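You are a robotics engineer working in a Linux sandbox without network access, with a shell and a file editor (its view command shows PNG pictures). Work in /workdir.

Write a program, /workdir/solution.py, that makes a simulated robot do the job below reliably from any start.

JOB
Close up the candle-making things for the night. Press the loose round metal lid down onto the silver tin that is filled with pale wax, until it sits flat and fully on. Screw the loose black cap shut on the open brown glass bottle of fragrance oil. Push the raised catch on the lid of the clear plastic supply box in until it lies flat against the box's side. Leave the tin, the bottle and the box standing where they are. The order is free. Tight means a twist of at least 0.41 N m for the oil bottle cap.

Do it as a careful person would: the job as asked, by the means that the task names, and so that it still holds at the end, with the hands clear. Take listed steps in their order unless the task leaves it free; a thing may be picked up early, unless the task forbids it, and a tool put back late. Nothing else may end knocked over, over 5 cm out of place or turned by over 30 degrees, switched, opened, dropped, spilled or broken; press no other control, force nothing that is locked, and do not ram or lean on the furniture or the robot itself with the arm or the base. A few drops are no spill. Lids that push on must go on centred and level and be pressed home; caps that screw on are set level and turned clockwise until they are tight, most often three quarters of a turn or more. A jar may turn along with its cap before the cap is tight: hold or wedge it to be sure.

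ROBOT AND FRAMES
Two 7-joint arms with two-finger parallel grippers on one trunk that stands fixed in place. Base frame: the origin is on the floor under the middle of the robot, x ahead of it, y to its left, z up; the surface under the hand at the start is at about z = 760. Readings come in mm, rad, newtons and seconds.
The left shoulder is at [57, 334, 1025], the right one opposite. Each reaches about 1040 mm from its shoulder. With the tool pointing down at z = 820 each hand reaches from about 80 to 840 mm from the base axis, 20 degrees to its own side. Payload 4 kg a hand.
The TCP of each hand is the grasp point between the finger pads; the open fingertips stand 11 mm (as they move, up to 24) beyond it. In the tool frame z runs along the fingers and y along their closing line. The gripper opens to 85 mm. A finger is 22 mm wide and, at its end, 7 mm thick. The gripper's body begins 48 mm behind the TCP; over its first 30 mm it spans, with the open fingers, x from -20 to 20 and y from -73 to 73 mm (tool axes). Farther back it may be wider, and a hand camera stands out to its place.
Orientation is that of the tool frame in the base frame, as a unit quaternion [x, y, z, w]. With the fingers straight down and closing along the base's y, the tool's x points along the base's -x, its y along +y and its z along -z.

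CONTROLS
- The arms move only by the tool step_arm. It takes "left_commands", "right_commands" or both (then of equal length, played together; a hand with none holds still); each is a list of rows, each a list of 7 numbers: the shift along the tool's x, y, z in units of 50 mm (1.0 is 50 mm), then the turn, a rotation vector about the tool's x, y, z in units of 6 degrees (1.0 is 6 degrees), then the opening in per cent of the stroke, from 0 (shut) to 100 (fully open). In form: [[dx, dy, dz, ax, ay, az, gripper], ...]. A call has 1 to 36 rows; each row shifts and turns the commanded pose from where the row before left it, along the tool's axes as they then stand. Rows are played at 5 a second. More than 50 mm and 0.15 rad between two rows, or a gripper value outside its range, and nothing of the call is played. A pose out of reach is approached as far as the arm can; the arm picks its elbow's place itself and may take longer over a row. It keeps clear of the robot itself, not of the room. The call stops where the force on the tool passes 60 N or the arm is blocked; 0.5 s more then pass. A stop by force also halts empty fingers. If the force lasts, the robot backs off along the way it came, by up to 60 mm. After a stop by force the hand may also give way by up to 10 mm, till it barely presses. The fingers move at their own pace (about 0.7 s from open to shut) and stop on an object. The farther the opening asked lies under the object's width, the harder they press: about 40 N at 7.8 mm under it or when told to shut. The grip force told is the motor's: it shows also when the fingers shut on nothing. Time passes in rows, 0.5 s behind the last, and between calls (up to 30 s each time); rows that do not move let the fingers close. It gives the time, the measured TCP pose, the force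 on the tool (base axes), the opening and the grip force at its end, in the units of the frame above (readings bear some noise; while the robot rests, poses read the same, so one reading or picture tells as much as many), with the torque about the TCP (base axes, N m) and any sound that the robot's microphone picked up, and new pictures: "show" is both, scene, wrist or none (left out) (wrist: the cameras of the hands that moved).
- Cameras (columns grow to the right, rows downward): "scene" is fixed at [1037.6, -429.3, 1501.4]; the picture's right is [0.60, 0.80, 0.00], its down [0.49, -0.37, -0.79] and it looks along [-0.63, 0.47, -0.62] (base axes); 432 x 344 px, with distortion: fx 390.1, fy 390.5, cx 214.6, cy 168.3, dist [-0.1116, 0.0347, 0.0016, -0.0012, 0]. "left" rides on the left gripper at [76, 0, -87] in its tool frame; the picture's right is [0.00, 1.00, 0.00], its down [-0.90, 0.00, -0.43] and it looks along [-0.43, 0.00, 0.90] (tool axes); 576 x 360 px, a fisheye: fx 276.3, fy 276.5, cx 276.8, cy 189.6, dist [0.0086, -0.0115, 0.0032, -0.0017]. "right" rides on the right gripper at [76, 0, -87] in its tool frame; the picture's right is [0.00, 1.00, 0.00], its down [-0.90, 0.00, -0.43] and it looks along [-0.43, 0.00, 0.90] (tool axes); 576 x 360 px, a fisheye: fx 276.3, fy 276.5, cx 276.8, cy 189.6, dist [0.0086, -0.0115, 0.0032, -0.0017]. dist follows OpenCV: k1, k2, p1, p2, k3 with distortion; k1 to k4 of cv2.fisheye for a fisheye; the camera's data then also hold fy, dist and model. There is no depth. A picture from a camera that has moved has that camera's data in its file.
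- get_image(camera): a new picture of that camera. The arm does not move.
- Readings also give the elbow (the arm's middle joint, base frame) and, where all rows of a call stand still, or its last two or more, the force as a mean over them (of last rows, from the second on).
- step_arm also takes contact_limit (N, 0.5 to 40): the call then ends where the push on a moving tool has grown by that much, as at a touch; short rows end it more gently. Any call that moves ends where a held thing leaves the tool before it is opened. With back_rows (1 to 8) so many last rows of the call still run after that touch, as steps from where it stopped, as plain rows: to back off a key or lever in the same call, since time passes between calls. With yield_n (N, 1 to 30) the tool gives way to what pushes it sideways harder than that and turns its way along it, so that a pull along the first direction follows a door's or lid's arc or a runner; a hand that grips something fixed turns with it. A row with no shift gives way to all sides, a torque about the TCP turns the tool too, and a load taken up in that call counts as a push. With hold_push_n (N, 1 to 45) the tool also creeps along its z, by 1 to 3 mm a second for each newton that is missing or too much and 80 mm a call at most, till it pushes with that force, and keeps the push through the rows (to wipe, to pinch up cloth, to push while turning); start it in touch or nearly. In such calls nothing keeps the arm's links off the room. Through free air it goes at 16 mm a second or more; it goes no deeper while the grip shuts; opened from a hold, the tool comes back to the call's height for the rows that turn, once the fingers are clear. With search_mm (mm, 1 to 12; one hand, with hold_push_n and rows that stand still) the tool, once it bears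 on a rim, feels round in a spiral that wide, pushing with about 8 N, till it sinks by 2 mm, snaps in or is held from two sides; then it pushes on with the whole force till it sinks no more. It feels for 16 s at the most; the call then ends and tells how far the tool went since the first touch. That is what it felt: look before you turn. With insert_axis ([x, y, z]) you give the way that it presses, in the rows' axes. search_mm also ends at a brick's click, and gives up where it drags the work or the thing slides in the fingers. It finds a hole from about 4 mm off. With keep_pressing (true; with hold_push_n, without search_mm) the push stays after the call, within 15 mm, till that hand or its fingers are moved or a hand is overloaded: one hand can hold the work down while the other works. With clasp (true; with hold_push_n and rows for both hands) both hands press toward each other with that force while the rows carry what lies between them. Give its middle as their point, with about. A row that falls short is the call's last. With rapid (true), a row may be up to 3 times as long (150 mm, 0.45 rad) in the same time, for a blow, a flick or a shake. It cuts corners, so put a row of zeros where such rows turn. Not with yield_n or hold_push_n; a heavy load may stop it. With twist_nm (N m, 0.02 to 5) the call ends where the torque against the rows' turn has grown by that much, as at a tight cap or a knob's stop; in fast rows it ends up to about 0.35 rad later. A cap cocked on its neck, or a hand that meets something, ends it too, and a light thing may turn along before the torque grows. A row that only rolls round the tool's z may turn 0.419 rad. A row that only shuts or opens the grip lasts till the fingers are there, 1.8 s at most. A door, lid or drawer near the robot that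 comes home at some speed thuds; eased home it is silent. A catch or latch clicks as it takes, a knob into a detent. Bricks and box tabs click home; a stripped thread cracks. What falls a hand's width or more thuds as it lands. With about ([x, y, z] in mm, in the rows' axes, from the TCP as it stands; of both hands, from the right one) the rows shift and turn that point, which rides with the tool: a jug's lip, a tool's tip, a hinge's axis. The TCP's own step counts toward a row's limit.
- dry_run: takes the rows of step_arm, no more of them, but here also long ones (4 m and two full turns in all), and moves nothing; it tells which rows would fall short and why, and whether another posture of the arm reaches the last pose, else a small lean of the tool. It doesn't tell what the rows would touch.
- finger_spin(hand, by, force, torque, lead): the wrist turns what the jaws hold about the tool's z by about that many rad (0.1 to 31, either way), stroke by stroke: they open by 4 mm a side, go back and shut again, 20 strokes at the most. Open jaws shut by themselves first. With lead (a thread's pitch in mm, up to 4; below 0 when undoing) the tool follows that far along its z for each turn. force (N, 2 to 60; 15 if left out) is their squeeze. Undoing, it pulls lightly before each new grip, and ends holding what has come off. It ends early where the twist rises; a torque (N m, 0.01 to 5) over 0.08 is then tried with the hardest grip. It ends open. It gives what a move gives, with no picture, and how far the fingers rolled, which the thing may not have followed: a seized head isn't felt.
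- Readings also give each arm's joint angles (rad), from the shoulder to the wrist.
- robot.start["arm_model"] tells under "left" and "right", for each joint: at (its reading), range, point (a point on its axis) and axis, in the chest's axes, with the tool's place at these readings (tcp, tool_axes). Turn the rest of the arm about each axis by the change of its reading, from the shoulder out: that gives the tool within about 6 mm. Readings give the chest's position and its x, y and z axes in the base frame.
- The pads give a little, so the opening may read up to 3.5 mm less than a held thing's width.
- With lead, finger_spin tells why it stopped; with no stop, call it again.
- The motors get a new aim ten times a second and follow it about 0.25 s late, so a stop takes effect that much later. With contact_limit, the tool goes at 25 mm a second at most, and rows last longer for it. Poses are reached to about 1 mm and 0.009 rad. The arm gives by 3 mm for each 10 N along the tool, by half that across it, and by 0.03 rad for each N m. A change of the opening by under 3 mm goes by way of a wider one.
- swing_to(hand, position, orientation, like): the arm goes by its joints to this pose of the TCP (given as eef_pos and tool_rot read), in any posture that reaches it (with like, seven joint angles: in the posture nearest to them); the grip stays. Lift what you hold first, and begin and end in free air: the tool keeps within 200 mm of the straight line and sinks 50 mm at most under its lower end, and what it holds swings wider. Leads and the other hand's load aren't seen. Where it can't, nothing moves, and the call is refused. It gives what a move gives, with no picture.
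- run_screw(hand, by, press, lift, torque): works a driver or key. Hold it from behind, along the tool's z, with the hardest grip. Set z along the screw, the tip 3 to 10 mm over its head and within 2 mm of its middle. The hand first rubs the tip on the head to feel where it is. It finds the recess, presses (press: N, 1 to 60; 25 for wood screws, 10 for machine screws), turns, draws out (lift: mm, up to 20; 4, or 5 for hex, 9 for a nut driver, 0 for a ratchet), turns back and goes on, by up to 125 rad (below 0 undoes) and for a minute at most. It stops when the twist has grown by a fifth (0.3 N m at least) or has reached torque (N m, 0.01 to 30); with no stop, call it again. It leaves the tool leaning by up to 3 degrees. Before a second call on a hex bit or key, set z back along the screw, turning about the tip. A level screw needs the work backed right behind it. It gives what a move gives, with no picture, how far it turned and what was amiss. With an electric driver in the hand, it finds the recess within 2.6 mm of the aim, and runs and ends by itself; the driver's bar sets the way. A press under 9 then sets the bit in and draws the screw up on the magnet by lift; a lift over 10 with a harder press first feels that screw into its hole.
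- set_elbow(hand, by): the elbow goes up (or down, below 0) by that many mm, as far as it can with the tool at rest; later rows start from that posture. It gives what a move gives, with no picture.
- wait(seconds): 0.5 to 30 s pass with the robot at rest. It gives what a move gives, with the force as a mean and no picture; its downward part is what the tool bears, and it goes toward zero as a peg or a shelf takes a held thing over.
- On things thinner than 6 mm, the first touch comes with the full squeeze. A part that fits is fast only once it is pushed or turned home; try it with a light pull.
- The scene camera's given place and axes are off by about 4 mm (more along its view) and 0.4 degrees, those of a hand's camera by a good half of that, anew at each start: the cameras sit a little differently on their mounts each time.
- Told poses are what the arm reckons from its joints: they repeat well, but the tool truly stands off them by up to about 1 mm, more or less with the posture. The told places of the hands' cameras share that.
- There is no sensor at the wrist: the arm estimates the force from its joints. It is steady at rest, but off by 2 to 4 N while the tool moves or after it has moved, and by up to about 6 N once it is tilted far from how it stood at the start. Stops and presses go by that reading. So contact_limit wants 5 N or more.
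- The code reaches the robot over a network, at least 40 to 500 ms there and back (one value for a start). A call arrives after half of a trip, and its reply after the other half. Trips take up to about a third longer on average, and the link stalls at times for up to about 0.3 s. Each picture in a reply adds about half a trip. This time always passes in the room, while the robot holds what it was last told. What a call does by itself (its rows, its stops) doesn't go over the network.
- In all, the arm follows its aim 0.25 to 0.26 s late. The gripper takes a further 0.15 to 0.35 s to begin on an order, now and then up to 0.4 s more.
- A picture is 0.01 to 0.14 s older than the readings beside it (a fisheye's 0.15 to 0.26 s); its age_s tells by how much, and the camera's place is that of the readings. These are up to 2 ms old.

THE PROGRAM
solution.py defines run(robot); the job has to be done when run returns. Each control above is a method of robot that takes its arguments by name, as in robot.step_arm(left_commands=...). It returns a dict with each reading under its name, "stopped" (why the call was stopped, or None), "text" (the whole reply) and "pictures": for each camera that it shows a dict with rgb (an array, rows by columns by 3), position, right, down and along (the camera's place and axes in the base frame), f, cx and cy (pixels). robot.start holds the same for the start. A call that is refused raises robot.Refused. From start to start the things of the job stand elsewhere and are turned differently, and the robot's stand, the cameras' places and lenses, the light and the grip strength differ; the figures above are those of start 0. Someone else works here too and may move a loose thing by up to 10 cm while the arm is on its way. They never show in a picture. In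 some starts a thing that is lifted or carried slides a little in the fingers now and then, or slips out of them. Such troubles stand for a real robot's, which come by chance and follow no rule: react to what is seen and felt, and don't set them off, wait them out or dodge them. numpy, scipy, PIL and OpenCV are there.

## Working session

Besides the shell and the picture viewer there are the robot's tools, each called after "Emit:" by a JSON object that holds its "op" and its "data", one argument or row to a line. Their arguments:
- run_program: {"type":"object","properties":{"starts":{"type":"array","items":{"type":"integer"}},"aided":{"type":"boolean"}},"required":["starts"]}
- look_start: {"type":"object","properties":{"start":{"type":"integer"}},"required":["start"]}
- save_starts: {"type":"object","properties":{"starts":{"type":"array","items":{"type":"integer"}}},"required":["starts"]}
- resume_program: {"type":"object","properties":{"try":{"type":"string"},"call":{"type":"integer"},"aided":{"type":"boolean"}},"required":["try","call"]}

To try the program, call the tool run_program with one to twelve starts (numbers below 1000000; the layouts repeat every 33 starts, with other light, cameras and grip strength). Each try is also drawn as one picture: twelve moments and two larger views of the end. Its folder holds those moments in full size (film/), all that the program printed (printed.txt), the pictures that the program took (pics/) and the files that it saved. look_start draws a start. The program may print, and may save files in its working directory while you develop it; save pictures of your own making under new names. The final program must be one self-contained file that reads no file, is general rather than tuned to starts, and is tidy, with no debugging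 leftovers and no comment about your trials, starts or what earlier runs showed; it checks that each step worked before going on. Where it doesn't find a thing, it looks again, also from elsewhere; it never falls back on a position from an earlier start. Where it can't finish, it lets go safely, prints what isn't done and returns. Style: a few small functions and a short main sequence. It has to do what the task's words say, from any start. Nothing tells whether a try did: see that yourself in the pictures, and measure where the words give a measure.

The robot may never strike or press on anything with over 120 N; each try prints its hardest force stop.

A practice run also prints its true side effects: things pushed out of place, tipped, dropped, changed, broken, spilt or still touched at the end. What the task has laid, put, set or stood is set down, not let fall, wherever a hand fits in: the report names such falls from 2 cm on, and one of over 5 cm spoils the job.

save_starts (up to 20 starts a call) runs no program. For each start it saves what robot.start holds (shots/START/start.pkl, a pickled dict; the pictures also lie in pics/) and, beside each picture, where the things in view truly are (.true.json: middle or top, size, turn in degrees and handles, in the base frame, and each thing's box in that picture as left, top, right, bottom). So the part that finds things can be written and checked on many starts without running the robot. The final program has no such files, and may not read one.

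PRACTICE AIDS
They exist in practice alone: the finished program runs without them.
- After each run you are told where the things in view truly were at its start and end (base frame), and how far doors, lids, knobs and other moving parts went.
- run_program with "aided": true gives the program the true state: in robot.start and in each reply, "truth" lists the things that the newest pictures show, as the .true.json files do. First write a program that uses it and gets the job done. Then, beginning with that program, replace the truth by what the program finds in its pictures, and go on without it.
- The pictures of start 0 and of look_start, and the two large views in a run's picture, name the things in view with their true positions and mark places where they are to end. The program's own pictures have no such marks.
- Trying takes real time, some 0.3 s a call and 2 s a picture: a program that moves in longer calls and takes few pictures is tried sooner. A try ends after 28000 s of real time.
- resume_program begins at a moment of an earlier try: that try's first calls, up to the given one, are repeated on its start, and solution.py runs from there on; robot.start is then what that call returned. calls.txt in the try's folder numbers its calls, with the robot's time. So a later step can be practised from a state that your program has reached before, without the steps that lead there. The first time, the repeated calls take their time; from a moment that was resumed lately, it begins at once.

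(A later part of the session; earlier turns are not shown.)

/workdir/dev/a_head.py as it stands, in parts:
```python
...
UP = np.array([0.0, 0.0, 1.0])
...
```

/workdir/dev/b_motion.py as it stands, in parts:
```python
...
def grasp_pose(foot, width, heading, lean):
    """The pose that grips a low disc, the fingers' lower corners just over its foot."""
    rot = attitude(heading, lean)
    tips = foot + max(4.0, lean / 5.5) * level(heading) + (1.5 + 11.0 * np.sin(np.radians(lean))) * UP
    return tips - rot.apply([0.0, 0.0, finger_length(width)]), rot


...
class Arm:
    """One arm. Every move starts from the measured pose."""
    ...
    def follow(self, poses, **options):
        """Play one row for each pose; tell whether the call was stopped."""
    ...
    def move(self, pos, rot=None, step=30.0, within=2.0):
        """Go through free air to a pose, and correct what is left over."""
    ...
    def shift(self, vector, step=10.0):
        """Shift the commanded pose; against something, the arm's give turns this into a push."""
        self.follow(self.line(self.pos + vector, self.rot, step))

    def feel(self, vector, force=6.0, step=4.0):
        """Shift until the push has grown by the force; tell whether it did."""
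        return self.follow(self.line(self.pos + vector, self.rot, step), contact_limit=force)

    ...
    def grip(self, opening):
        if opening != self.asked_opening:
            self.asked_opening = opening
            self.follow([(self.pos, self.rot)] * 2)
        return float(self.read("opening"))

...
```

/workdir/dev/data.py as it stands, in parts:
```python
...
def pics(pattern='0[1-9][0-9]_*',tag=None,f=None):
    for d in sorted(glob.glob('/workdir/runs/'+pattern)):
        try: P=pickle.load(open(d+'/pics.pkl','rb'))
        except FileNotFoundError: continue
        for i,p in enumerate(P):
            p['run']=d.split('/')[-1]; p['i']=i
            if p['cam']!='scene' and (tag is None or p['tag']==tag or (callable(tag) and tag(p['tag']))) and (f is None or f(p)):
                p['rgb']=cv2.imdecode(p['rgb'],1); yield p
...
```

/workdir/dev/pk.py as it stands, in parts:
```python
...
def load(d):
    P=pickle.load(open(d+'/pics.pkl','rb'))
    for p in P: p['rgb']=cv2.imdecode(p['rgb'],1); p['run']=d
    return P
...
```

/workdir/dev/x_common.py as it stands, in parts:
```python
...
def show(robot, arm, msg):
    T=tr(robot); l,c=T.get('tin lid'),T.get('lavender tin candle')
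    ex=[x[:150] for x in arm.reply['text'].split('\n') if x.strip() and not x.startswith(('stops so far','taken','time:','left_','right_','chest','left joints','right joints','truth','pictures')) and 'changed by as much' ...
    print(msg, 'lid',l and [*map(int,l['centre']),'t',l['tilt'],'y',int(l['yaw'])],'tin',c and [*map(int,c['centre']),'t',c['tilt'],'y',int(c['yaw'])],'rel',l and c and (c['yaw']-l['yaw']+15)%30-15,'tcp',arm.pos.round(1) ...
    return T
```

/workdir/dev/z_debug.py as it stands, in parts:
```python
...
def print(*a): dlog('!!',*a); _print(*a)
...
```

```bash
cd /workdir; for s in 3 4 5 6 7 8 10 11 13 14 32; do echo "== $s"; grep -E "tin lid by|hook|first touch|heights|>>|!!|END" runs/028_start$s/log.txt | sed -E 's/; cap \[.*//' | cut -c1-170; done
```

```text
== 3
tin lid by left 26
[31] hook 1 0 rim 793.3 sunk 0.1  lid [714, 36, 810] y-99 t2; candle [715, 35, 782] y124 t0
[38] hook -1 10 rim 793.6 sunk 1.8  lid [710, 35, 802] y-90 t0; candle [709, 35, 782] y121 t0
[44] hook 1 -10 rim 799.8 sunk 4.0  lid [713, 35, 807] y-110 t13; candle [715, 33, 782] y125 t0
[50] hook -1 5 rim 800.2 sunk 0.1  lid [709, 36, 810] y-94 t2; candle [708, 37, 782] y108 t0
[56] hook 1 -5 rim 800.2 sunk 8.5  lid [714, 34, 802] y-105 t0; candle [714, 34, 782] y108 t0
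   >> [57] heard: snap
[65] first touch 0.6  
[81] heights left 14 [0.5 0.5 0.5 0.4]  lid [717, 33, 802] y-104 t0; candle [717, 33, 782] y108 t0
END lid [717, 33, 802] y-104 t0; candle [717, 33, 782] y108 t0
== 4
tin lid by left 20
[32] hook 1 0 rim 803.8 sunk 0.0  lid [740, 268, 810] y-82 t2; candle [741, 267, 782] y-100 t0
[38] hook -1 10 rim 803.9 sunk 7.9  lid [736, 268, 802] y-72 t2; candle [736, 268, 782] y-102 t0
[47] first touch 1.7  
   >> [48] heard: snap
[63] heights left 8 [0.5 0.5 0.6 0.7]  lid [737, 268, 800] y-72 t0; candle [737, 268, 782] y-102 t0
END lid [737, 268, 800] y-72 t0; candle [737, 268, 782] y-102 t0
== 5
tin lid by left 38
   >> [31] heard: snap
[32] hook 1 0 rim 805.5 sunk 9.5  lid [797, 49, 801] y-97 t1; candle [798, 49, 782] y177 t1
[41] first touch 1.9  
[57] heights left 26 [1.9 1.8 1.9 1.9]  lid [806, 46, 800] y-96 t0; candle [806, 46, 782] y178 t0
END lid [806, 46, 800] y-96 t0; candle [806, 46, 782] y178 t0
== 6
tin lid by left 20
[32] hook 1 0 rim 802.5 sunk 8.7  lid [717, 49, 802] y-113 t1; candle [717, 48, 782] y101 t0
[41] first touch 1.5  
   >> [42] heard: snap
[57] heights left 14 [0.4 0.5 0.3 0.6]  lid [720, 47, 800] y-113 t0; candle [720, 47, 782] y101 t0
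END lid [720, 47, 800] y-113 t0; candle [720, 47, 782] y101 t0
== 7
tin lid by left 26
[31] hook 1 0 rim 804.8 sunk 1.0  lid [786, 146, 810] y-98 t0; candle [786, 146, 782] y-171 t0
[37] hook -1 10 rim 805.7 sunk 2.4  lid [780, 149, 807] y-87 t11; candle [779, 150, 782] y-172 t0
[43] hook 1 -10 rim 806.5 sunk 9.5  lid [784, 148, 802] y-107 t1; candle [784, 148, 782] y-168 t0
[52] first touch 1.2  
   >> [53] heard: snap
[68] heights left 20 [-0.1  0.1 -0.1 -0.1]  lid [788, 148, 800] y-107 t0; candle [788, 148, 782] y-168 t0
END lid [788, 148, 800] y-107 t0; candle [788, 148, 782] y-168 t0
== 8
tin lid by left 20
[33] hook 1 0 rim 802.9 sunk 0.1  lid [729, 263, 810] y-82 t2; candle [730, 262, 782] y28 t0
[39] hook -1 10 rim 803.1 sunk 0.2  lid [726, 263, 810] y-72 t2; candle [724, 263, 782] y25 t0
   >> [45] heard: snap
[46] hook 1 -10 rim 803.1 sunk 9.5  lid [729, 263, 801] y-92 t1; candle [730, 262, 782] y28 t1
[55] first touch -0.0  
[71] heights left 8 [-0.4 -0.2 -0.2 -0.2]  lid [732, 262, 800] y-92 t0; candle [732, 262, 782] y28 t0
END lid [732, 262, 800] y-92 t0; candle [732, 262, 782] y28 t0
== 10
tin lid by left 32
[33] hook 1 0 rim 796.8 sunk 0.7  lid [829, 284, 810] y-89 t4; candle [829, 284, 782] y-21 t0
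[39] hook -1 10 rim 797.1 sunk 9.2  lid [826, 284, 802] y-78 t0; candle [826, 284, 782] y-20 t0
[48] first touch 2.3  
   >> [49] heard: snap
[64] heights left 20 [1.1 1.2 1.  1. ]  lid [828, 284, 800] y-78 t0; candle [828, 284, 782] y-20 t0; bottle [819, 156, 800] y-49 t0; catch [706, -220, 812] a80.0
END lid [828, 284, 800] y-78 t0; candle [828, 284, 782] y-20 t0
== 11
tin lid by left 26
   >> [31] heard: snap
[32] hook 1 0 rim 803.7 sunk 9.5  lid [766, 157, 801] y-88 t1; candle [766, 157, 782] y-176 t1
[41] first touch 0.2  
[57] heights left 14 [0.  0.  0.2 0.1]  lid [770, 156, 800] y-88 t0; candle [770, 156, 782] y-176 t0
END lid [770, 156, 800] y-88 t0; candle [770, 156, 782] y-176 t0
== 13
tin lid by left 20
[31] hook 1 0 rim 798.3 sunk 0.2  lid [724, 279, 810] y-81 t2; candle [725, 278, 782] y92 t0
[37] hook -1 10 rim 798.7 sunk 0.0  lid [720, 280, 810] y-70 t1; candle [719, 280, 782] y89 t0
   >> [42] heard: snap
[43] hook 1 -10 rim 798.4 sunk 9.5  lid [724, 279, 801] y-90 t1; candle [724, 279, 782] y90 t1
[52] first touch -0.2  
[68] heights left 8 [-0.2 -0.  -0.   0.1]  lid [726, 278, 800] y-91 t0; candle [726, 278, 782] y90 t0
END lid [726, 278, 800] y-91 t0; candle [726, 278, 782] y90 t0
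== 14
tin lid by left 20
[32] hook 1 0 rim 796.2 sunk 2.5  lid [588, 299, 808] y-78 t16; candle [592, 299, 782] y-152 t0
   >> [37] heard: snap
[38] hook -1 10 rim 797.3 sunk 10.8  lid [584, 301, 801] y-67 t1; candle [584, 301, 782] y-157 t1
[47] first touch 0.1  
[63] heights left 8 [0.3 0.2 0.3 0.3]  lid [585, 300, 800] y-68 t0; candle [585, 300, 782] y-157 t0
END lid [585, 300, 800] y-68 t0; candle [585, 300, 782] y-157 t0
== 32
tin lid by left 20
   >> [32] heard: snap
[33] hook 1 0 rim 791.8 sunk 10.0  lid [661, 288, 801] y-80 t0; candle [661, 288, 782] y105 t0
[42] first touch -0.9  
[58] heights left 8 [-1.  -0.9 -1.  -0.9]  lid [661, 288, 800] y-80 t0; candle [661, 288, 782] y105 t0; bottle [716, 181, 800] y44 t0; catch [606, -220, 812] a80.0
END lid [661, 288, 800] y-80 t0; candle [661, 288, 782] y105 t0
```

```bash
cd /workdir; for s in 3 4 5 6 7 8 10 11 13 14 32; do echo "== $s"; grep -E "hold by|idle|stroke" runs/028_start$s/log.txt | sed -E 's/ F \[[^]]*\]//; s/candle \[[^;]*; //; s/; catch.*//; s/stroke w [0-9.]* //; s/lid \[[^;]*; //' | cut -c1-170 | awk '/hold by|idle/{print;next}{a[++n]=$0}END{print n" strokes"; for(i=(n>3?n-2:1);i<=n;i++)print a[i]}'; done
```

```text
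== 3
hold by left -50 100 16 45
idle [-0.12 -0.2  -0.23 -0.2  -0.18 -0.14]
9 strokes
[216] f 32.6 z -0.3 [0.02, 0.13, 0.04, 0.08, 0.02]  
[229] f 32.5 z 0.2 [-0.09, -0.02, 0.28, 0.32, 0.45, 0.44]  
[241] f 32.6 z -0.3 [0.22, 0.2, 0.51, 0.68, 0.67]  cap [589, -74, 837] y-107 t0; bottle [589, -74, 800] y-123 t0
== 4
hold by left -50 90 32 45
idle [ 0.    0.01 -0.02 -0.   -0.07 -0.08]
9 strokes
[197] f 41.4 z -0.0 [0.1, 0.05, 0.27, 0.16, 0.17, -0.06]  
[209] f 41.7 z -0.0 [0.02, 0.04, 0.36, 0.48, 0.35, 0.3]  
[220] f 42.3 z -0.0 [0.74, 0.68, 0.54]  cap [744, -35, 837] y-112 t0; bottle [744, -35, 800] y166 t0
== 5
hold by right 50 -65 16 45
idle [0.12 0.06 0.1  0.14 0.1  0.09]
9 strokes
[194] f 33.9 z -0.3 [-0.1, -0.05, 0.05, -0.04, -0.01]  
[206] f 33.7 z -1.0 [-0.01, 0.12, 0.36, 0.48, 0.26, 0.26]  
[218] f 34.1 z 0.7 [0.76, 0.36, 0.61, 0.77]  cap [603, -80, 837] y-113 t0; bottle [603, -80, 800] y49 t0
== 6
hold by left -50 100 16 45
idle [0.26 0.22 0.15 0.18 0.16 0.15]
9 strokes
[191] f 39.9 z -0.1 [-0.18, -0.22, -0.2, -0.18, -0.15]  
[202] f 39.7 z 0.7 [-0.06, -0.06, 0.17, 0.41, 0.5]  
[211] f 39.5 z -0.0 [0.71, 0.93]  cap [635, -55, 837] y-91 t0; bottle [635, -55, 800] y-162 t0
== 7
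hold by right 25 -60 40 20
idle [0.16 0.21 0.22 0.2  0.28 0.36]
19 strokes
[265] f 38.7 z -0.8 [-0.02, 0.15]  
[275] f 38.8 z -1.2 [0.47, 0.49, 0.62]  
[283] f 38.6 z -0.6 [0.71]  cap [783, 15, 837] y-86 t0; bottle [783, 15, 800] y-156 t0
== 8
hold by right 50 -65 16 45
idle [0.06 0.04 0.05 0.04 0.05 0.02]
9 strokes
[206] f 33.7 z -0.1 [0.04, -0.03, 0.07, -0.03, 0.02]  
[218] f 33.5 z -0.5 [-0.04, 0.01, 0.34, 0.49, 0.46, 0.32]  
[228] f 33.6 z -0.0 [0.51, 0.69, 0.65]  cap [599, -60, 837] y-103 t0; bottle [599, -60, 800] y-95 t0
== 10
hold by right 50 -35 40 30
idle [ 0.04 -0.02  0.08 -0.02 -0.06 -0.14]
14 strokes
[231] f 43.1 z 0.4 [0.05, 0.36, 0.22, 0.57]  
[243] f 42.2 z -0.2 [0.62, 0.45, 0.42, 0.37, 0.94]  
[251] f 43.0 z -0.7 [0.7]  cap [820, 156, 837] y-89 t0; bottle [820, 156, 800] y-59 t0
== 11
hold by left -50 95 24 45
idle [0.3  0.42 0.37 0.38 0.39 0.32]
9 strokes
[189] f 33.6 z -0.5 [-0.05, -0.02, 0.0, -0.02, -0.02]  
[201] f 33.7 z -0.8 [-0.1, -0.03, 0.25, 0.42, 0.5, 0.22]  
[210] f 34.2 z 0.3 [0.79, 0.74]  cap [720, -90, 837] y-65 t0; bottle [720, -90, 800] y162 t0
== 13
hold by left -50 100 16 45
idle [ 0.04  0.01 -0.04 -0.02 -0.18 -0.06]
9 strokes
[198] f 30.9 z 0.1 [-0.08, -0.16, -0.0, 0.02, 0.04]  
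[210] f 30.8 z -0.0 [-0.12, 0.01, 0.28, 0.37, 0.49, 0.64]  
[221] f 30.6 z 0.4 [0.4, 0.47, 0.58, 0.71]  cap [640, 92, 837] y-102 t0; bottle [640, 92, 800] y127 t0
== 14
hold by left -40 75 40 30
idle [ 0.04 -0.    0.08  0.1   0.1   0.03]
14 strokes
[234] f 35.7 z 0.6 [0.2, 0.22, 0.33, 0.45, 0.61]  
[245] f 36.5 z 0.7 [0.6, 0.3, 0.16, 0.58, 0.69]  
[255] f 36.2 z -0.0 [0.75]  cap [796, 15, 837] y-109 t0; bottle [796, 15, 800] y-78 t0
== 32
hold by right 50 -45 24 45
idle [-0.06 -0.09 -0.14 -0.08 -0.02 -0.02]
9 strokes
[191] f 36.4 z -0.1 [-0.01, -0.06, -0.01, -0.04, -0.05]  
[203] f 36.8 z -0.5 [-0.0, 0.13, 0.39, 0.58, 0.64, 0.28]  
[213] f 36.4 z -0.7 [0.78, 0.58, 0.51]  cap [717, 180, 837] y-72 t0; bottle [717, 180, 800] y46 t0
```

```bash
cd /workdir; ls runs/028_start3 runs/028_start3/film | head -40; cat runs/028_start3/printed.txt | head -30; python3 - <<'E'
import pickle
P=pickle.load(open('runs/028_start3/pics.pkl','rb'))
t=P[-1]['truth']
for k,v in t.items(): print(k,v)
E
```

```text
runs/028_start3:
calls.pkl
calls.txt
film
film.png
log.txt
pics
pics.pkl
printed.txt
solution.py

runs/028_start3/film:
00_0s.png
01_30s.png
02_53s.png
03_76s.png
04_101s.png
05_129s.png
06_163s.png
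07_202s.png
08_258s.png
09_318s.png
10_393s.png
11_456s.png
lavender tin candle {'name': 'lavender tin candle', 'centre': [717.0, 33.0, 782.0], 'size': [64.0, 64.0, 44.0], 'yaw': 108.0, 'tilt': 0, 'foot_top_z': [760.0, 804.0]}
fragrance oil bottle {'name': 'fragrance oil bottle', 'centre': [588.0, -74.0, 800.0], 'size': [40.0, 40.0, 80.0], 'yaw': -122.0, 'tilt': 0, 'foot_top_z': [760.0, 840.0]}
supply box catch {'name': 'supply box catch', 'centre': [607.0, -222.0, 804.0], 'handles': [[606.0, -222.0, 796.0]], 'moves': 'turns', 'axis': [-0.01, 1.0, 0.0], 'pivot': [609.0, -222.0, 812.0], 'now': -0.0, 'shut_open': [0.0, 80.0]}
dye bottle cap {'name': 'dye bottle cap', 'centre': [661.0, -300.0, 774.0], 'size': [19.0, 19.0, 25.0], 'yaw': 2.0, 'tilt': 90, 'foot_top_z': [761.0, 787.0]}
dye bottle {'name': 'dye bottle', 'centre': [630.0, -218.0, 774.0], 'size': [20.0, 20.0, 47.0], 'yaw': -178.0, 'tilt': 90, 'foot_top_z': [760.0, 788.0]}
tin lid {'name': 'tin lid', 'centre': [717.0, 33.0, 802.0], 'size': [71.0, 71.0, 12.0], 'yaw': -104.0, 'tilt': 0, 'foot_top_z': [795.0, 808.0]}
supply box lid {'name': 'supply box lid', 'centre': [673.0, -222.0, 829.0], 'handles': [[608.0, -222.0, 815.0]], 'moves': 'turns', 'axis': [-0.01, 1.0, 0.0], 'pivot': [736.0, -221.0, 809.0], 'now': -0.0, 'shut_open': [0.0, 115.0]}
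long tealight wick {'name': 'long tealight wick', 'centre': [676.0, -262.0, 810.0], 'size': [15.0, 15.0, 30.0], 'yaw': -90.0, 'tilt': 0, 'foot_top_z': [795.0, 825.0]}
oil bottle cap {'name': 'oil bottle cap', 'centre': [588.0, -74.0, 837.0], 'size': [30.0, 29.0, 12.0], 'yaw': -105.0, 'tilt': 0, 'foot_top_z': [831.0, 843.0]}
lift-out tray {'name': 'lift-out tray', 'centre': [673.0, -222.0, 804.0], 'size': [178.0, 108.0, 26.0], 'yaw': -90.0, 'tilt': 0, 'foot_top_z': [791.0, 817.0]}
tabbed wick {'name': 'tabbed wick', 'centre': [795.0, 212.0, 790.0], 'size': [15.0, 15.0, 60.0], 'yaw': -90.0, 'tilt': 0, 'foot_top_z': [760.0, 820.0]}
beeswax lump {'name': 'beeswax lump', 'centre': [679.0, -153.0, 774.0], 'size': [37.0, 44.0, 20.0], 'yaw': -90.0, 'tilt': 0, 'foot_top_z': [764.0, 784.0]}
fluted tart mould {'name': 'fluted tart mould', 'centre': [815.0, 270.0, 770.0], 'size': [57.0, 57.0, 20.0], 'yaw': -90.0, 'tilt': 0, 'foot_top_z': [760.0, 780.0]}
wick centring bar {'name': 'wick centring bar', 'centre': [875.0, 140.0, 761.0], 'size': [114.0, 18.0, 3.0], 'yaw': -85.0, 'tilt': 0, 'foot_top_z': [760.0, 763.0]}
```

```bash
cd /workdir; head -20 runs/028_start3/log.txt | cut -c1-250; python3 - <<'E'
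import pickle, numpy as np
C=pickle.load(open('runs/028_start3/calls.pkl','rb'))
for n,k,kw,r in C:
    if 20<=n<=84 and k!='get_image':
        print(n,k,len(kw.get('left_commands',[])),kw.get('contact_limit'),np.round(r['left_eef_pos'],1),np.round(r['left_ft_force'],1),r['left_opening'],(r['stopped'] or '')[:30])
P=pickle.load(open('runs/028_start3/pics.pkl','rb'))
for p in P:
    if 15<p['n']<100:
        t=p['truth']['tin lid']; print(p['n'],p['tag'],t['centre'],t['foot_top_z'],t['yaw'],t['tilt'])
E
```

```text
survey | tin 0.91/0.48 e2 | box 0.83/0.47 e1 | bottle 0.83/0.47 e2 | lid 0.65/0.22 e0 | cap 0.93/0.43 e2
tin lid by left 26
   [16] fit tin lid 360 0.54 moved [-0.5  0.7  0. ] err [-0.5  0.2  0. ]
[20] gripped 68.9 [0.1 0.1 0.5] 
   [23] fit tin 360 0.46 moved [ 0.9 -0.6  0. ] err [-0.6  0.4  0. ]
   [23] fit tin lid 282 0.61 moved [ 1.1  0.  -8.1] err [  0.2  -1.8 -11. ]
   [26] fit tin 151 0.59 moved [-1.4 -1.4  0. ] err [-2. -1.  0.]
[31] hook 1 0 rim 793.3 sunk 0.1  lid [714, 36, 810] y-99 t2; candle [715, 35, 782] y124 t0; cap [580, 30, 766] y-90 t0; bottle [588, -75, 800] y-108 t0; catch [606, -220, 812] a80.0
[38] hook -1 10 rim 793.6 sunk 1.8  lid [710, 35, 802] y-90 t0; candle [709, 35, 782] y121 t0; cap [580, 30, 766] y-90 t0; bottle [588, -75, 800] y-108 t0; catch [606, -220, 812] a80.0
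[44] hook 1 -10 rim 799.8 sunk 4.0  lid [713, 35, 807] y-110 t13; candle [715, 33, 782] y125 t0; cap [580, 30, 766] y-90 t0; bottle [588, -75, 800] y-108 t0; catch [606, -220, 812] a80.0
[50] hook -1 5 rim 800.2 sunk 0.1  lid [709, 36, 810] y-94 t2; candle [708, 37, 782] y108 t0; cap [580, 30, 766] y-90 t0; bottle [588, -75, 800] y-108 t0; catch [606, -220, 812] a80.0
[56] hook 1 -5 rim 800.2 sunk 8.5  lid [714, 34, 802] y-105 t0; candle [714, 34, 782] y108 t0; cap [580, 30, 766] y-90 t0; bottle [588, -75, 800] y-108 t0; catch [606, -220, 812] a80.0
   >> [57] heard: snap
   [60] fit tin lid 360 0.50 moved [ 1.4 -1.2  0. ] err [-0.3  0.1  0. ]
[65] first touch 0.6  
[81] heights left 14 [0.5 0.5 0.5 0.4]  lid [717, 33, 802] y-104 t0; candle [717, 33, 782] y108 t0; cap [580, 30, 766] y-90 t0; bottle [588, -75, 800] y-108 t0; catch [606, -220, 812] a80.0
survey | tin 0.76/0.25 e1 | box 0.84/0.50 e1 | bottle 0.83/0.47 e3 | lid 0.21/0.20 e157 | cap 0.94/0.45 e2
bottle cap by left 20
   [97] fit bottle cap 360 0.87 moved [ 1.4 -0.2  0. ] err [-0.1 -0.2  0. ]
[103] gripped 29.7 [-0.4 -0.1  0.1] 
20 step_arm 2 None [577.6 200.8 780.9] [-1.5 -2.1  0.4] 68.9 
21 step_arm 7 None [577.4 200.3 886.5] [ 0.2 -2.8 -0.4] 68.9 
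22 step_arm 6 None [637.1  69.1 884.5] [-0.7 -2.8 -1.4] 68.9 
24 step_arm 3 None [685.7  47.7 886.5] [ 1.4 -1.6  0.5] 68.9 
25 step_arm 4 None [685.4  46.5 845.2] [ 0.2 -2.2 -1.5] 68.9 
27 step_arm 3 None [699.9  40.3 845. ] [-1.6 -2.1  0.2] 68.9 
28 step_arm 17 5.0 [700.8  39.4 824.8] [ 0.4 -0.8  1.7] 68.9 stopped in row 17 (left hand):
29 step_arm 22 15.0 [709.7  36.2 824.6] [-0.4 -2.3  3.6] 68.9 
30 step_arm 13 10.0 [710.2  36.2 824.7] [-0.5 -2.6  0.9] 68.9 stopped in row 7 (left hand): 
32 step_arm 2 None [710.   36.4 836.4] [-0.3 -2.  -2. ] 68.9 
33 step_arm 3 None [716.1  33.1 834. ] [-1.6 -1.7 -1. ] 68.9 
34 step_arm 2 None [717.2  33.8 834. ] [-1.8 -1.5 -0.9] 68.9 
35 step_arm 17 5.0 [717.9  33.8 825.1] [ 0.3 -2.8  0.6] 68.9 stopped in row 10 (left hand):
36 step_arm 22 15.0 [706.1  35.9 823. ] [ 0.7 -2.   0.2] 68.9 
37 step_arm 13 10.0 [707.2  35.1 823.3] [ 0.9 -0.6  1.8] 68.4 stopped in row 7 (left hand): 
39 step_arm 2 None [706.4  36.  833.9] [-0.2 -2.3 -0.9] 68.4 
40 step_arm 4 None [701.7  42.1 834.8] [ 0.  -0.7 -1.4] 68.4 
41 step_arm 17 5.0 [702.1  41.8 831.3] [ 0.3 -1.1 -0.1] 68.9 stopped in row 7 (left hand): 
42 step_arm 22 15.0 [708.8  36.  831. ] [ 0.2 -1.1  3.6] 68.9 
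43 step_arm 13 10.0 [708.7  35.9 827.3] [-1.2 -1.8  2. ] 68.9 stopped in row 9 (left hand): 
45 step_arm 2 None [709.8  36.  839.3] [-0.2 -1.4  0.7] 68.9 
46 step_arm 4 None [716.3  33.  840.9] [ 0.5 -2.4 -0.7] 68.9 
47 step_arm 17 5.0 [716.3  33.3 831.7] [ 0.1 -1.9  1.8] 68.9 stopped in row 9 (left hand): 
48 step_arm 22 15.0 [706.9  36.3 831.6] [ 1.1 -2.7  3.5] 68.9 
49 step_arm 13 10.0 [707.   36.3 831.6] [-0.3 -1.6  2.4] 68.9 stopped in row 7 (left hand): 
51 step_arm 2 None [706.9  36.1 844.1] [-0.6 -1.6 -1.5] 68.9 
52 step_arm 3 None [700.6  41.  839.8] [-0.4 -2.6 -1.4] 68.9 
53 step_arm 17 5.0 [701.1  41.1 831.7] [ 0.  -1.7  1.7] 68.9 stopped in row 9 (left hand): 
54 step_arm 22 15.0 [709.2  35.4 828.7] [-1.1 -2.9 -0.1] 68.9 
55 step_arm 13 10.0 [710.4  34.7 823.2] [-0.8 -1.5  0.7] 68.9 stopped in row 11 (left hand):
57 step_arm 2 None [709.6  34.9 823.2] [ 0.2 -1.   0.3] 85.1 
58 step_arm 4 None [709.8  35.7 874. ] [-1.2 -1.  -0.8] 85.1 
59 step_arm 3 None [673.4  51.9 874.3] [-0.5 -1.4  0.7] 85.1 
61 step_arm 2 None [673.5  52.1 873.8] [ 1.1 -3.  -0.7] 0.0 
62 step_arm 2 None [673.5  52.2 886.1] [ 0.4 -3.1 -0.8] 0.0 
63 step_arm 3 None [717.1  31.9 885.6] [ 1.8 -3.6  0.8] 0.0 
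64 step_arm 3 None [717.6  32.6 849.8] [ 0.6 -2.2  1.6] 0.0 
65 step_arm 15 5.0 [717.9  32.  833.1] [-0.7 -2.5  0.8] 0.0 stopped in row 13 (left hand):
66 step_arm 16 22.0 [718.2  31.7 833. ] [-0.6 -2.5  3.6] 0.0 stopped in row 8 (left hand): 
67 step_arm 2 None [717.5  32.4 844. ] [ 0.  -1.9  0.5] 0.0 
68 step_arm 2 None [699.7  40.1 844. ] [ 1.1 -0.5  0.2] 0.0 
69 step_arm 12 15.0 [699.5  39.6 833. ] [-0.8 -1.8  1. ] 0.0 stopped in row 9 (left hand): 
70 step_arm 2 None [699.7  39.3 844.3] [ 0.1 -3.4 -0.7] 0.0 
71 step_arm 2 None [725.1  49.4 844. ] [-0.4 -1.   0.5] 0.0 
72 step_arm 12 15.0 [726.1  49.3 833. ] [ 0.1 -0.4  1.8] 0.0 stopped in row 10 (left hand):
73 step_arm 2 None [725.6  49.4 844.4] [ 0.  -2.4 -1.3] 0.0 
74 step_arm 3 None [709.3  14.9 844.6] [ 3.1 -1.  -0.3] 0.0 
75 step_arm 12 15.0 [709.5  14.4 833. ] [ 1.2 -1.7  3.1] 0.0 stopped in row 10 (left hand):
76 step_arm 2 None [710.   14.5 844.3] [ 0.9 -1.7  0.2] 0.0 
77 step_arm 2 None [733.7  25.2 844.4] [ 0.8 -1.1 -0.2] 0.0 
78 step_arm 12 15.0 [734.3  24.1 832.9] [ 1.7 -0.2  2.3] 0.0 stopped in row 10 (left hand):
79 step_arm 4 None [733.2  24.7 884.9] [ 0.5 -2.8 -0.9] 0.0 
80 step_arm 2 None [733.4  24.8 885.3] [-0.1 -3.1 -0.3] 84.7 
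82 step_arm 4 None [733.9  24.3 949.4] [ 1.6 -3.  -1. ] 84.7 
83 step_arm 10 None [ 480.1  321.  1030.5] [-1.3 -4.  -0.7] 84.7 
84 step_arm 7 None [ 510.6   59.  1030.1] [-1.1 -2.7 -0.8] 84.7 
16 inspect tin lid [580.0, 200.0, 766.0] [760.0, 772.0] -90.0 0
23 inspect lavender tin candle held [640.0, 70.0, 870.0] [863.0, 877.0] -99.0 0
26 near lavender tin candle [688.0, 46.0, 831.0] [824.0, 837.0] -99.0 0
31 log [714.0, 36.0, 810.0] [802.0, 818.0] -99.0 2
38 log [710.0, 35.0, 802.0] [795.0, 808.0] -90.0 0
44 log [713.0, 35.0, 807.0] [791.0, 823.0] -110.0 13
50 log [709.0, 36.0, 810.0] [803.0, 818.0] -94.0 2
56 log [714.0, 34.0, 802.0] [795.0, 808.0] -105.0 0
60 inspect tin lid on [713.0, 34.0, 802.0] [795.0, 808.0] -105.0 0
81 log [717.0, 33.0, 802.0] [795.0, 808.0] -104.0 0
85 survey [717.0, 33.0, 802.0] [795.0, 808.0] -104.0 0
87 survey [717.0, 33.0, 802.0] [795.0, 808.0] -104.0 0
89 survey [717.0, 33.0, 802.0] [795.0, 808.0] -104.0 0
91 survey [717.0, 33.0, 802.0] [795.0, 808.0] -104.0 0
93 survey [717.0, 33.0, 802.0] [795.0, 808.0] -104.0 0
95 survey [717.0, 33.0, 802.0] [795.0, 808.0] -104.0 0
97 inspect oil bottle cap [717.0, 33.0, 802.0] [795.0, 808.0] -104.0 0
```

```bash
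cd /workdir; cat dev/x_common.py dev/x6.py; cat runs/028_start3/calls.txt | sed -n 50,86p | cut -c1-200
```

```text
def tr(robot, side='left'):
    T={t['name']:t for t in robot.get_image(camera=side)['truth']}
    return T
def show(robot, arm, msg):
    T=tr(robot); l,c=T.get('tin lid'),T.get('lavender tin candle')
    ex=[x[:150] for x in arm.reply['text'].split('\n') if x.strip() and not x.startswith(('stops so far','taken','time:','left_','right_','chest','left joints','right joints','truth','pictures')) and 'changed by as much' not in x]
    print(msg, 'lid',l and [*map(int,l['centre']),'t',l['tilt'],'y',int(l['yaw'])],'tin',c and [*map(int,c['centre']),'t',c['tilt'],'y',int(c['yaw'])],'rel',l and c and (c['yaw']-l['yaw']+15)%30-15,'tcp',arm.pos.round(1),'F',arm.read('ft_force').round().tolist(),ex)
    return T
def path(arm, poses, step=2.0):
    out=[]; pos,rot=arm.pos,arm.rot
    for p,r in poses:
        turn=(rot.inv()*r).as_rotvec(); n=1+int(max(np.linalg.norm(p-pos)/step,np.linalg.norm(turn)/0.03))
        out+=[(pos+k/n*(p-pos),rot*Rotation.from_rotvec(k/n*turn)) for k in range(1,n+1)]
        pos,rot=p,r
    return out+out[-1:]
def run(robot):
    arm=Arm(robot,'left'); arm.asked_opening=0.0
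    z=arm.rot.apply([0,0,1]); h0=np.degrees(np.arctan2(z[1],z[0]))
    for k,psi in enumerate([2,4,6,8,10,12]):
        side=1 if k%2==0 else -1
        heading=h0+psi; f,l=level(heading),level(heading+90); rot=attitude(heading,20)
        T=tr(robot)
        lid,tin=np.array(T['tin lid']['centre']),np.array(T['lavender tin candle']['centre'])
        off=arm.rot.inv().apply(lid-6*UP-arm.pos)
        rim=at(tin,804)+l*[1.5,1.5,-1.5,-1.5][k%4]
        def pose(s,dz,tilt):
            r=attitude(heading,20+side*tilt); return rim+side*s*f+dz*UP-r.apply(off),r
        arm.move(*pose(-6,5,0),within=1.0)
        arm.feel(-14*UP,5.0,1.5); rim[2]+=arm.pos[2]-pose(0,0,0)[0][2]; z0=arm.pos[2]
        arm.follow(path(arm,[pose(-6,3,0),pose(-6,3,12),pose(2,3,12)])); show(robot,arm,f'psi {psi} side {side} hooked')
        arm.follow(path(arm,[pose(3,-2,2)])); show(robot,arm,f'    level {z0-arm.pos[2]:.1f}')
        arm.feel(-14*UP,8.0,1.5); T=show(robot,arm,f'    press {z0-arm.pos[2]:.1f}')
        if T['tin lid']['centre'][2]<805: break
        arm.move(arm.pos+12*UP,rot,step=4.0)
50 102.7 s get_image
51 103.8 s step_arm
52 105.0 s step_arm
53 107.5 s step_arm
54 112.5 s step_arm
55 115.4 s step_arm
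56 115.5 s get_image
57 117.0 s step_arm
58 118.4 s step_arm
59 119.7 s step_arm
60 119.8 s get_image
61 122.0 s step_arm
62 123.1 s step_arm
63 124.5 s step_arm
64 125.7 s step_arm
65 129.0 s step_arm
66 131.2 s step_arm
67 132.2 s step_arm
68 133.3 s step_arm
69 136.0 s step_arm
70 137.0 s step_arm
71 138.0 s step_arm
72 140.7 s step_arm
73 141.7 s step_arm
74 142.9 s step_arm
75 145.5 s step_arm
76 146.6 s step_arm
77 147.6 s step_arm
78 150.2 s step_arm
79 151.6 s step_arm
80 153.7 s step_arm
81 153.8 s get_image
82 155.4 s step_arm
83 158.2 s step_arm
84 160.6 s step_arm
85 160.8 s get_image
86 162.7 s step_arm
```

```bash
cd /workdir; cat > dev/x7.py <<'E'
def run(robot):
    arm=Arm(robot,'left'); arm.asked_opening=0.0
    def sh(m):
        T=show(robot,arm,m); print('     ',T['tin lid']['foot_top_z'],T['tin lid']['size'])
    sh('start')
    rot=arm.rot
    c=np.array([717.9,32.0,833.0])
    arm.move(c+12*UP,rot)
    for f in (22,30,40):
        arm.feel(-40*UP,f,3.0); sh(f'press {f}')
        arm.shift(12*UP)
    arm.move(c+3*UP,rot)
    for f in (30,45):
        arm.follow([(arm.pos,arm.rot)]*15,hold_push_n=f); sh(f'hold {f}')
        arm.move(c+3*UP,rot)
    arm.move(c+30*UP,rot)
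    arm.move(c+30*UP+[-70,20,0],rot)
    arm.feel(-90*UP,6.0,3.0); sh('table')
    arm.shift(80*UP)
E
cat dev/a_head.py dev/b_motion.py dev/x_common.py dev/x7.py > solution.py
```

```text
(no output)
```

Emit:
{"op": "resume_program", "data": {
  "try": "028_start3",
  "call": 78,
  "aided": true
}}

```text
start 3: the program crashed; ended at 169 s after 15 calls; force stops 0; side effects: frosted candle/cap is still touched; picture: runs/029_start3/film.png
truly, at the start (base frame, mm): lavender tin candle middle [712.0, 35.0, 782.0], turned 123.0 degrees; fragrance oil bottle middle [588.0, -75.0, 800.0], turned -108.0 degrees; supply box catch middle [598.0, -220.0, 813.0], turned to 80.0 degrees (shut 0.0, open 80.0); dye bottle cap middle [639.0, -289.0, 805.0], turned -176.0 degrees; dye bottle middle [638.0, -272.0, 805.0], turned -176.0 degrees; tin lid middle [580.0, 200.0, 766.0], turned -90.0 degrees; supply box lid middle [669.0, -220.0, 829.0], turned to -0.0 degrees (shut 0.0, open 115.0); dye bottle cap middle [630.0, -294.0, 774.0], turned 3.0 degrees; dye bottle cap middle [637.0, -217.0, 805.0], turned -178.0 degrees; dye bottle middle [629.0, -277.0, 774.0], turned 3.0 degrees; long tealight wick middle [672.0, -260.0, 810.0], turned -90.0 degrees; oil bottle cap middle [580.0, 30.0, 766.0], turned -90.0 degrees; dye bottle cap middle [657.0, -298.0, 774.0], turned 2.0 degrees; dye bottle middle [637.0, -200.0, 805.0], turned -178.0 degrees; long tealight wick middle [700.0, -282.0, 810.0], turned -90.0 degrees; dye bottle middle [657.0, -281.0, 774.0], turned 2.0 degrees
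truly, at the end (base frame, mm): lavender tin candle middle [717.0, 33.0, 782.0], turned 108.0 degrees; fragrance oil bottle middle [588.0, -75.0, 800.0], turned -108.0 degrees; supply box catch middle [598.0, -220.0, 813.0], turned to 80.0 degrees (shut 0.0, open 80.0); tin lid middle [717.0, 33.0, 802.0], turned -104.0 degrees; tabbed wick middle [786.0, 146.0, 790.0], turned -90.0 degrees; oil bottle cap middle [580.0, 30.0, 766.0], turned -90.0 degrees; tabbed wick middle [822.0, 171.0, 790.0], turned -90.0 degrees; beeswax lump middle [675.0, -151.0, 774.0], turned -90.0 degrees; long tealight wick middle [638.0, -148.0, 810.0], turned -90.0 degrees; tabbed wick middle [795.0, 212.0, 790.0], turned -90.0 degrees; wick centring bar middle [875.0, 140.0, 761.0], turned -85.0 degrees; tabbed wick middle [832.0, 193.0, 790.0], turned -90.0 degrees; dye bottle middle [637.0, -155.0, 774.0], turned 172.0 degrees; dye bottle middle [679.0, -181.0, 805.0], turned 12.0 degrees; dye bottle middle [709.0, -199.0, 805.0], turned 0.0 degrees; dye bottle cap middle [634.0, -172.0, 774.0], turned 172.0 degrees
truly, parts that move: supply box catch turns from 0 (shut) to 80 (open) degrees: 80 at the start, 80 to 80 on the way, 80 at the end; supply box lid turns from 0 (shut) to 115 (open) degrees: -0 at the start, -0 to -0 on the way, -0 at the end
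start lid [717, 33, 802, 't', 0, 'y', -104] tin [717, 33, 782, 't', 0, 'y', 108] rel 2.0 tcp [734.2  24.2 833. ] F [2.0, -0.0, 2.0] []
      [795.0, 808.0] [71.0, 71.0, 12.0]
press 22 lid [720, 31, 802, 't', 0, 'y', -104] tin [720, 31, 782, 't', 0, 'y', 108] rel 2.0 tcp [719.8  31.1 833.1] F [0.0, -1.0, 2.0] []
      [795.0, 808.0] [71.0, 71.0, 12.0]
press 30 lid [724, 29, 802, 't', 0, 'y', -104] tin [724, 29, 782, 't', 0, 'y', 108] rel 2.0 tcp [723.9  29.2 833. ] F [-2.0, -1.0, 2.0] []
      [795.0, 808.0] [71.0, 71.0, 12.0]
press 40 lid [728, 27, 801, 't', 0, 'y', -104] tin [728, 27, 782, 't', 0, 'y', 108] rel 2.0 tcp [726.9  27.7 832.4] F [-7.0, 4.0, 32.0] []
      [795.0, 808.0] [71.0, 71.0, 12.0]
Traceback (most recent call last):
  File "solution.py", line 320, in run
    arm.move(c+3*UP,rot)
    ~~~~~~~~^^^^^^^^^^^^
  File "solution.py", line 222, in move
    raise Trouble(f"the {self.side} hand fell {miss:.0f} mm short")
<run_path>.Trouble: the left hand fell 4 mm short
```

```bash
cd /workdir; cat > dev/x8.py <<'E'
def run(robot):
    arm=Arm(robot,'left'); arm.asked_opening=0.0
    def sh(m):
        T=show(robot,arm,m); print('     ',T['tin lid']['foot_top_z'],T['lavender tin candle']['foot_top_z']); return T
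    T=sh('start')
    z=arm.rot.apply([0,0,1]); h0=np.degrees(np.arctan2(z[1],z[0]))
    arm.shift(50*UP); arm.grip(85.0)
    pos,rot=grasp_pose(np.array([717.,33.,795.5]),71,h0,20)
    arm.move(pos+40*UP,rot); arm.move(pos,rot,step=10,within=1.0)
    print(arm.grip(0.0)); sh('gripped')
    arm.shift(15*UP); sh('lifted')
    for k in range(3):
        arm.follow([(arm.pos+30*UP,rot),(arm.pos,rot)])
    sh('shaken')
    arm.feel(-30*UP,6.0); sh('down'); arm.grip(85.0); arm.shift(60*UP); sh('end')
E
cat dev/a_head.py dev/b_motion.py dev/x_common.py dev/x8.py > solution.py
```

```text
(no output)
```

Emit:
{"op": "resume_program", "data": {
  "try": "028_start3",
  "call": 78,
  "aided": true
}}

```text
start 3: the program ran to its end; ended at 170 s after 18 calls; force stops 0; side effects: none; picture: runs/030_start3/film.png
truly, at the start (base frame, mm): lavender tin candle middle [712.0, 35.0, 782.0], turned 123.0 degrees; fragrance oil bottle middle [588.0, -75.0, 800.0], turned -108.0 degrees; supply box catch middle [598.0, -220.0, 813.0], turned to 80.0 degrees (shut 0.0, open 80.0); dye bottle cap middle [639.0, -289.0, 805.0], turned -176.0 degrees; dye bottle middle [638.0, -272.0, 805.0], turned -176.0 degrees; tin lid middle [580.0, 200.0, 766.0], turned -90.0 degrees; supply box lid middle [669.0, -220.0, 829.0], turned to -0.0 degrees (shut 0.0, open 115.0); dye bottle cap middle [630.0, -294.0, 774.0], turned 3.0 degrees; dye bottle cap middle [637.0, -217.0, 805.0], turned -178.0 degrees; dye bottle middle [629.0, -277.0, 774.0], turned 3.0 degrees; long tealight wick middle [672.0, -260.0, 810.0], turned -90.0 degrees; oil bottle cap middle [580.0, 30.0, 766.0], turned -90.0 degrees; dye bottle cap middle [657.0, -298.0, 774.0], turned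 2.0 degrees; dye bottle middle [637.0, -200.0, 805.0], turned -178.0 degrees; long tealight wick middle [700.0, -282.0, 810.0], turned -90.0 degrees; dye bottle middle [657.0, -281.0, 774.0], turned 2.0 degrees
truly, at the end (base frame, mm): lavender tin candle middle [718.0, 34.0, 782.0], turned 109.0 degrees; fragrance oil bottle middle [588.0, -75.0, 800.0], turned -108.0 degrees; supply box catch middle [598.0, -220.0, 813.0], turned to 80.0 degrees (shut 0.0, open 80.0); tin lid middle [718.0, 34.0, 802.0], turned -103.0 degrees; tabbed wick middle [786.0, 146.0, 790.0], turned -90.0 degrees; oil bottle cap middle [580.0, 30.0, 766.0], turned -90.0 degrees; tabbed wick middle [822.0, 171.0, 790.0], turned -90.0 degrees; long tealight wick middle [638.0, -148.0, 810.0], turned -90.0 degrees; beeswax lump middle [675.0, -151.0, 774.0], turned -90.0 degrees; tabbed wick middle [795.0, 212.0, 790.0], turned -90.0 degrees; tabbed wick middle [832.0, 193.0, 790.0], turned -90.0 degrees; wick centring bar middle [875.0, 140.0, 761.0], turned -85.0 degrees; dye bottle middle [637.0, -155.0, 774.0], turned 172.0 degrees; dye bottle middle [679.0, -181.0, 805.0], turned 12.0 degrees; dye bottle middle [709.0, -199.0, 805.0], turned 0.0 degrees; dye bottle cap middle [634.0, -172.0, 774.0], turned 172.0 degrees
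truly, parts that move: supply box catch turns from 0 (shut) to 80 (open) degrees: 80 at the start, 80 to 80 on the way, 80 at the end; supply box lid turns from 0 (shut) to 115 (open) degrees: -0 at the start, -0 to -0 on the way, -0 at the end
start lid [717, 33, 802, 't', 0, 'y', -104] tin [717, 33, 782, 't', 0, 'y', 108] rel 2.0 tcp [734.2  24.2 833. ] F [2.0, -0.0, 2.0] []
      [795.0, 808.0] [760.0, 804.0]
70.0
gripped lid [717, 33, 802, 't', 0, 'y', -104] tin [718, 33, 782, 't', 0, 'y', 108] rel 2.0 tcp [715.5  33.  815.5] F [-1.0, -1.0, -1.0] []
      [795.0, 808.0] [760.0, 804.0]
lifted lid [718, 34, 816, 't', 0, 'y', -104] tin [718, 34, 797, 't', 0, 'y', 108] rel 2.0 tcp [715.6  33.5 829.9] F [-0.0, -2.0, -2.0] []
      [810.0, 822.0] [774.0, 819.0]
shaken lid [718, 34, 815, 't', 0, 'y', -104] tin [718, 34, 796, 't', 0, 'y', 109] rel 3.0 tcp [715.4  33.4 830. ] F [-0.0, -2.0, -2.0] []
      [809.0, 822.0] [774.0, 818.0]
down lid [718, 34, 802, 't', 0, 'y', -103] tin [718, 34, 782, 't', 0, 'y', 109] rel 2.0 tcp [715.8  33.6 815.6] F [-1.0, -2.0, 2.0] []
      [795.0, 808.0] [760.0, 804.0]
end lid [718, 34, 802, 't', 0, 'y', -103] tin [718, 34, 782, 't', 0, 'y', 109] rel 2.0 tcp [715.3  33.8 875.5] F [1.0, -2.0, -0.0] []
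      [795.0, 808.0] [760.0, 804.0]
```

```bash
cd /workdir; for s in 3 4 5 6 7 8 10 11 13 14 16 32; do echo "== $s $(grep -E 'tin lid by' runs/028_start$s/log.txt) $(grep -m1 gripped runs/028_start$s/log.txt)"; grep -E "fit tin" runs/028_start$s/log.txt | head -4 | cut -c1-170; done; python3 - <<'E'
import pickle
C=pickle.load(open('runs/028_start3/calls.pkl','rb'))
print([ (k,v) for k,v in C[56][3].items() if 'left' not in k and 'right' not in k])
E
```

```text
== 3 tin lid by left 26 [20] gripped 68.9 [0.1 0.1 0.5] 
   [16] fit tin lid 360 0.54 moved [-0.5  0.7  0. ] err [-0.5  0.2  0. ]
   [23] fit tin 360 0.46 moved [ 0.9 -0.6  0. ] err [-0.6  0.4  0. ]
   [23] fit tin lid 282 0.61 moved [ 1.1  0.  -8.1] err [  0.2  -1.8 -11. ]
   [26] fit tin 151 0.59 moved [-1.4 -1.4  0. ] err [-2. -1.  0.]
== 4 tin lid by left 20 [21] gripped 69.2 [-0.1 -0.2  0.6] 
   [16] fit tin lid 360 0.56 moved [-0.8  2.1  0. ] err [0.2 1.6 0. ]
   [24] fit tin 360 0.52 moved [-0.7  1.5  0. ] err [-1.2  1.   0. ]
   [24] fit tin lid 282 0.59 moved [0.5 0.6 2.5] err [-0.5  1.6 -1.1]
   [27] fit tin 151 0.59 moved [-0.1  0.8  0. ] err [-1.3  1.7  0. ]
== 5 tin lid by left 38 [21] gripped 68.8 [-0.4  0.7  0.5] 
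   [17] fit tin lid 360 0.51 moved [-1.4 -0.4  0. ] err [-0.4 -2.4  0. ]
   [24] fit tin 360 0.40 moved [ 0.  -1.6  0. ] err [-0.5 -3.1  0. ]
   [24] fit tin lid 282 0.62 moved [0.5 0.1 3. ] err [-0.6 -2.4  0.7]
   [27] fit tin 151 0.49 moved [-0.1  0.2  0. ] err [-0.6 -2.9  0. ]
== 6 tin lid by left 20 [21] gripped 69.7 [ 0.1 -0.5  0.8] 
   [16] fit tin lid 360 0.53 moved [0.1 0.5 0. ] err [ 0.1 -1.   0. ]
   [24] fit tin 360 0.50 moved [0.6 1.  0. ] err [-0.9 -0.5  0. ]
   [24] fit tin lid 282 0.56 moved [-1.   1.   0.6] err [-0.5  0.  -2. ]
   [27] fit tin 151 0.59 moved [-0.4  0.4  0. ] err [-1.2 -0.1  0. ]
== 7 tin lid by left 26 [20] gripped 69.0 [-0.3 -0.1  0.1] 
   [16] fit tin lid 360 0.57 moved [ 0.6 -0.8  0. ] err [-0.4  0.2  0. ]
   [23] fit tin 360 0.45 moved [ 2.2 -0.7  0. ] err [0.2 0.3 0. ]
   [23] fit tin lid 282 0.64 moved [1.1 0.5 2.6] err [-0.   1.1 -0.8]
   [26] fit tin 151 0.54 moved [ 0.1 -0.1  0. ] err [0.4 0.2 0. ]
== 8 tin lid by left 20 [21] gripped 68.9 [-0.1  0.3  0.4] 
   [17] fit tin lid 360 0.50 moved [0.9 1.7 0. ] err [0.4 1.2 0. ]
   [24] fit tin 360 0.49 moved [0.5 3.  0. ] err [-1.  2.  0.]
   [24] fit tin lid 282 0.60 moved [-0.2  0.9  1.6] err [-0.7  0.7 -0.9]
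   [27] fit tin 151 0.57 moved [-1.2 -0.5  0. ] err [-2.2  1.5  0. ]
== 10 tin lid by left 32 [20] gripped 69.2 [0.1 0.5 0.5] 
   [16] fit tin lid 360 0.53 moved [ 1.1 -0.9  0. ] err [0.1 0.1 0. ]
   [23] fit tin 360 0.45 moved [-0.5 -1.8  0. ] err [0.5 1.2 0. ]
   [23] fit tin lid 282 0.58 moved [ 2.1  1.  -4.9] err [ 2.1  2.2 -7. ]
   [26] fit tin 151 0.60 moved [-0.9 -0.9  0. ] err [-0.4  0.4  0. ]
== 11 tin lid by left 26 [20] gripped 68.6 [-0.1 -0.1  0.3] 
   [16] fit tin lid 360 0.51 moved [0.  0.8 0. ] err [-1.   0.8  0. ]
   [23] fit tin 360 0.42 moved [-0.6 -2.5  0. ] err [-1.1  0.   0. ]
   [23] fit tin lid 282 0.60 moved [ 1.2 -0.1  2.4] err [-0.7  0.5 -1. ]
   [26] fit tin 151 0.52 moved [-0.8  0.2  0. ] err [-1.9  0.3  0. ]
== 13 tin lid by left 20 [20] gripped 68.8 [0.5 0.2 0. ] 
   [16] fit tin lid 360 0.53 moved [0.2 1.4 0. ] err [-0.3  0.9  0. ]
   [23] fit tin 360 0.54 moved [-0.9  1.7  0. ] err [-0.9  1.2  0. ]
   [23] fit tin lid 282 0.57 moved [-1.1 -1.  -2.3] err [-1.  -0.1 -6.2]
   [26] fit tin 151 0.64 moved [ 0.4 -0.1  0. ] err [-0.5  1.1  0. ]
== 14 tin lid by left 20 [21] gripped 70.0 [-0.1 -1.   0.1] 
   [16] fit tin lid 360 0.44 moved [1.5 1.8 0. ] err [1.  1.3 0. ]
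   [24] fit tin 360 0.48 moved [-0.4 -0.4  0. ] err [-0.9 -0.4  0. ]
   [24] fit tin lid 282 0.53 moved [-5.5  0.6 -4.7] err [-4.8  0.2 -8. ]
   [27] fit tin 151 0.58 moved [-0.5 -0.5  0. ] err [-1.3 -0.9  0. ]
== 16 tin lid by left 20 [20] gripped 70.1 [ 0.3 -0.   0.4] 
   [16] fit tin lid 360 0.58 moved [-0.4 -0.2  0. ] err [0.1 1.3 0. ]
   [23] fit tin 360 0.53 moved [ 0.8 -0.9  0. ] err [0.8 0.1 0. ]
   [23] fit tin lid 282 0.61 moved [-1.9  0.2  2.3] err [-0.4  0.4 -1.3]
   [26] fit tin 151 0.60 moved [-0.6 -0.8  0. ] err [ 0.1 -0.7  0. ]
== 32 tin lid by left 20 [20] gripped 68.9 [-0.3 -0.4  0.1] 
   [16] fit tin lid 360 0.46 moved [1.1 2.2 0. ] err [-0.4  0.2  0. ]
   [23] fit tin 360 0.44 moved [ 0.1 -0.1  0. ] err [-2.4 -1.6  0. ]
   [23] fit tin lid 282 0.51 moved [-0.9 -0.9 -9.4] err [ -1.8  -1.6 -12.8]
   [26] fit tin 151 0.56 moved [0.  0.4 0. ] err [-2.4 -1.3  0. ]
[('stopped', None), ('time', 117.0), ('chest position', [0.1, -0.0, 1024.8]), ('chest axes', [[1.0, 0.0, 0.0], [0.0, 1.0, 0.0], [0.0, 0.0, 1.0]]), ('heard', 'snap')]
```

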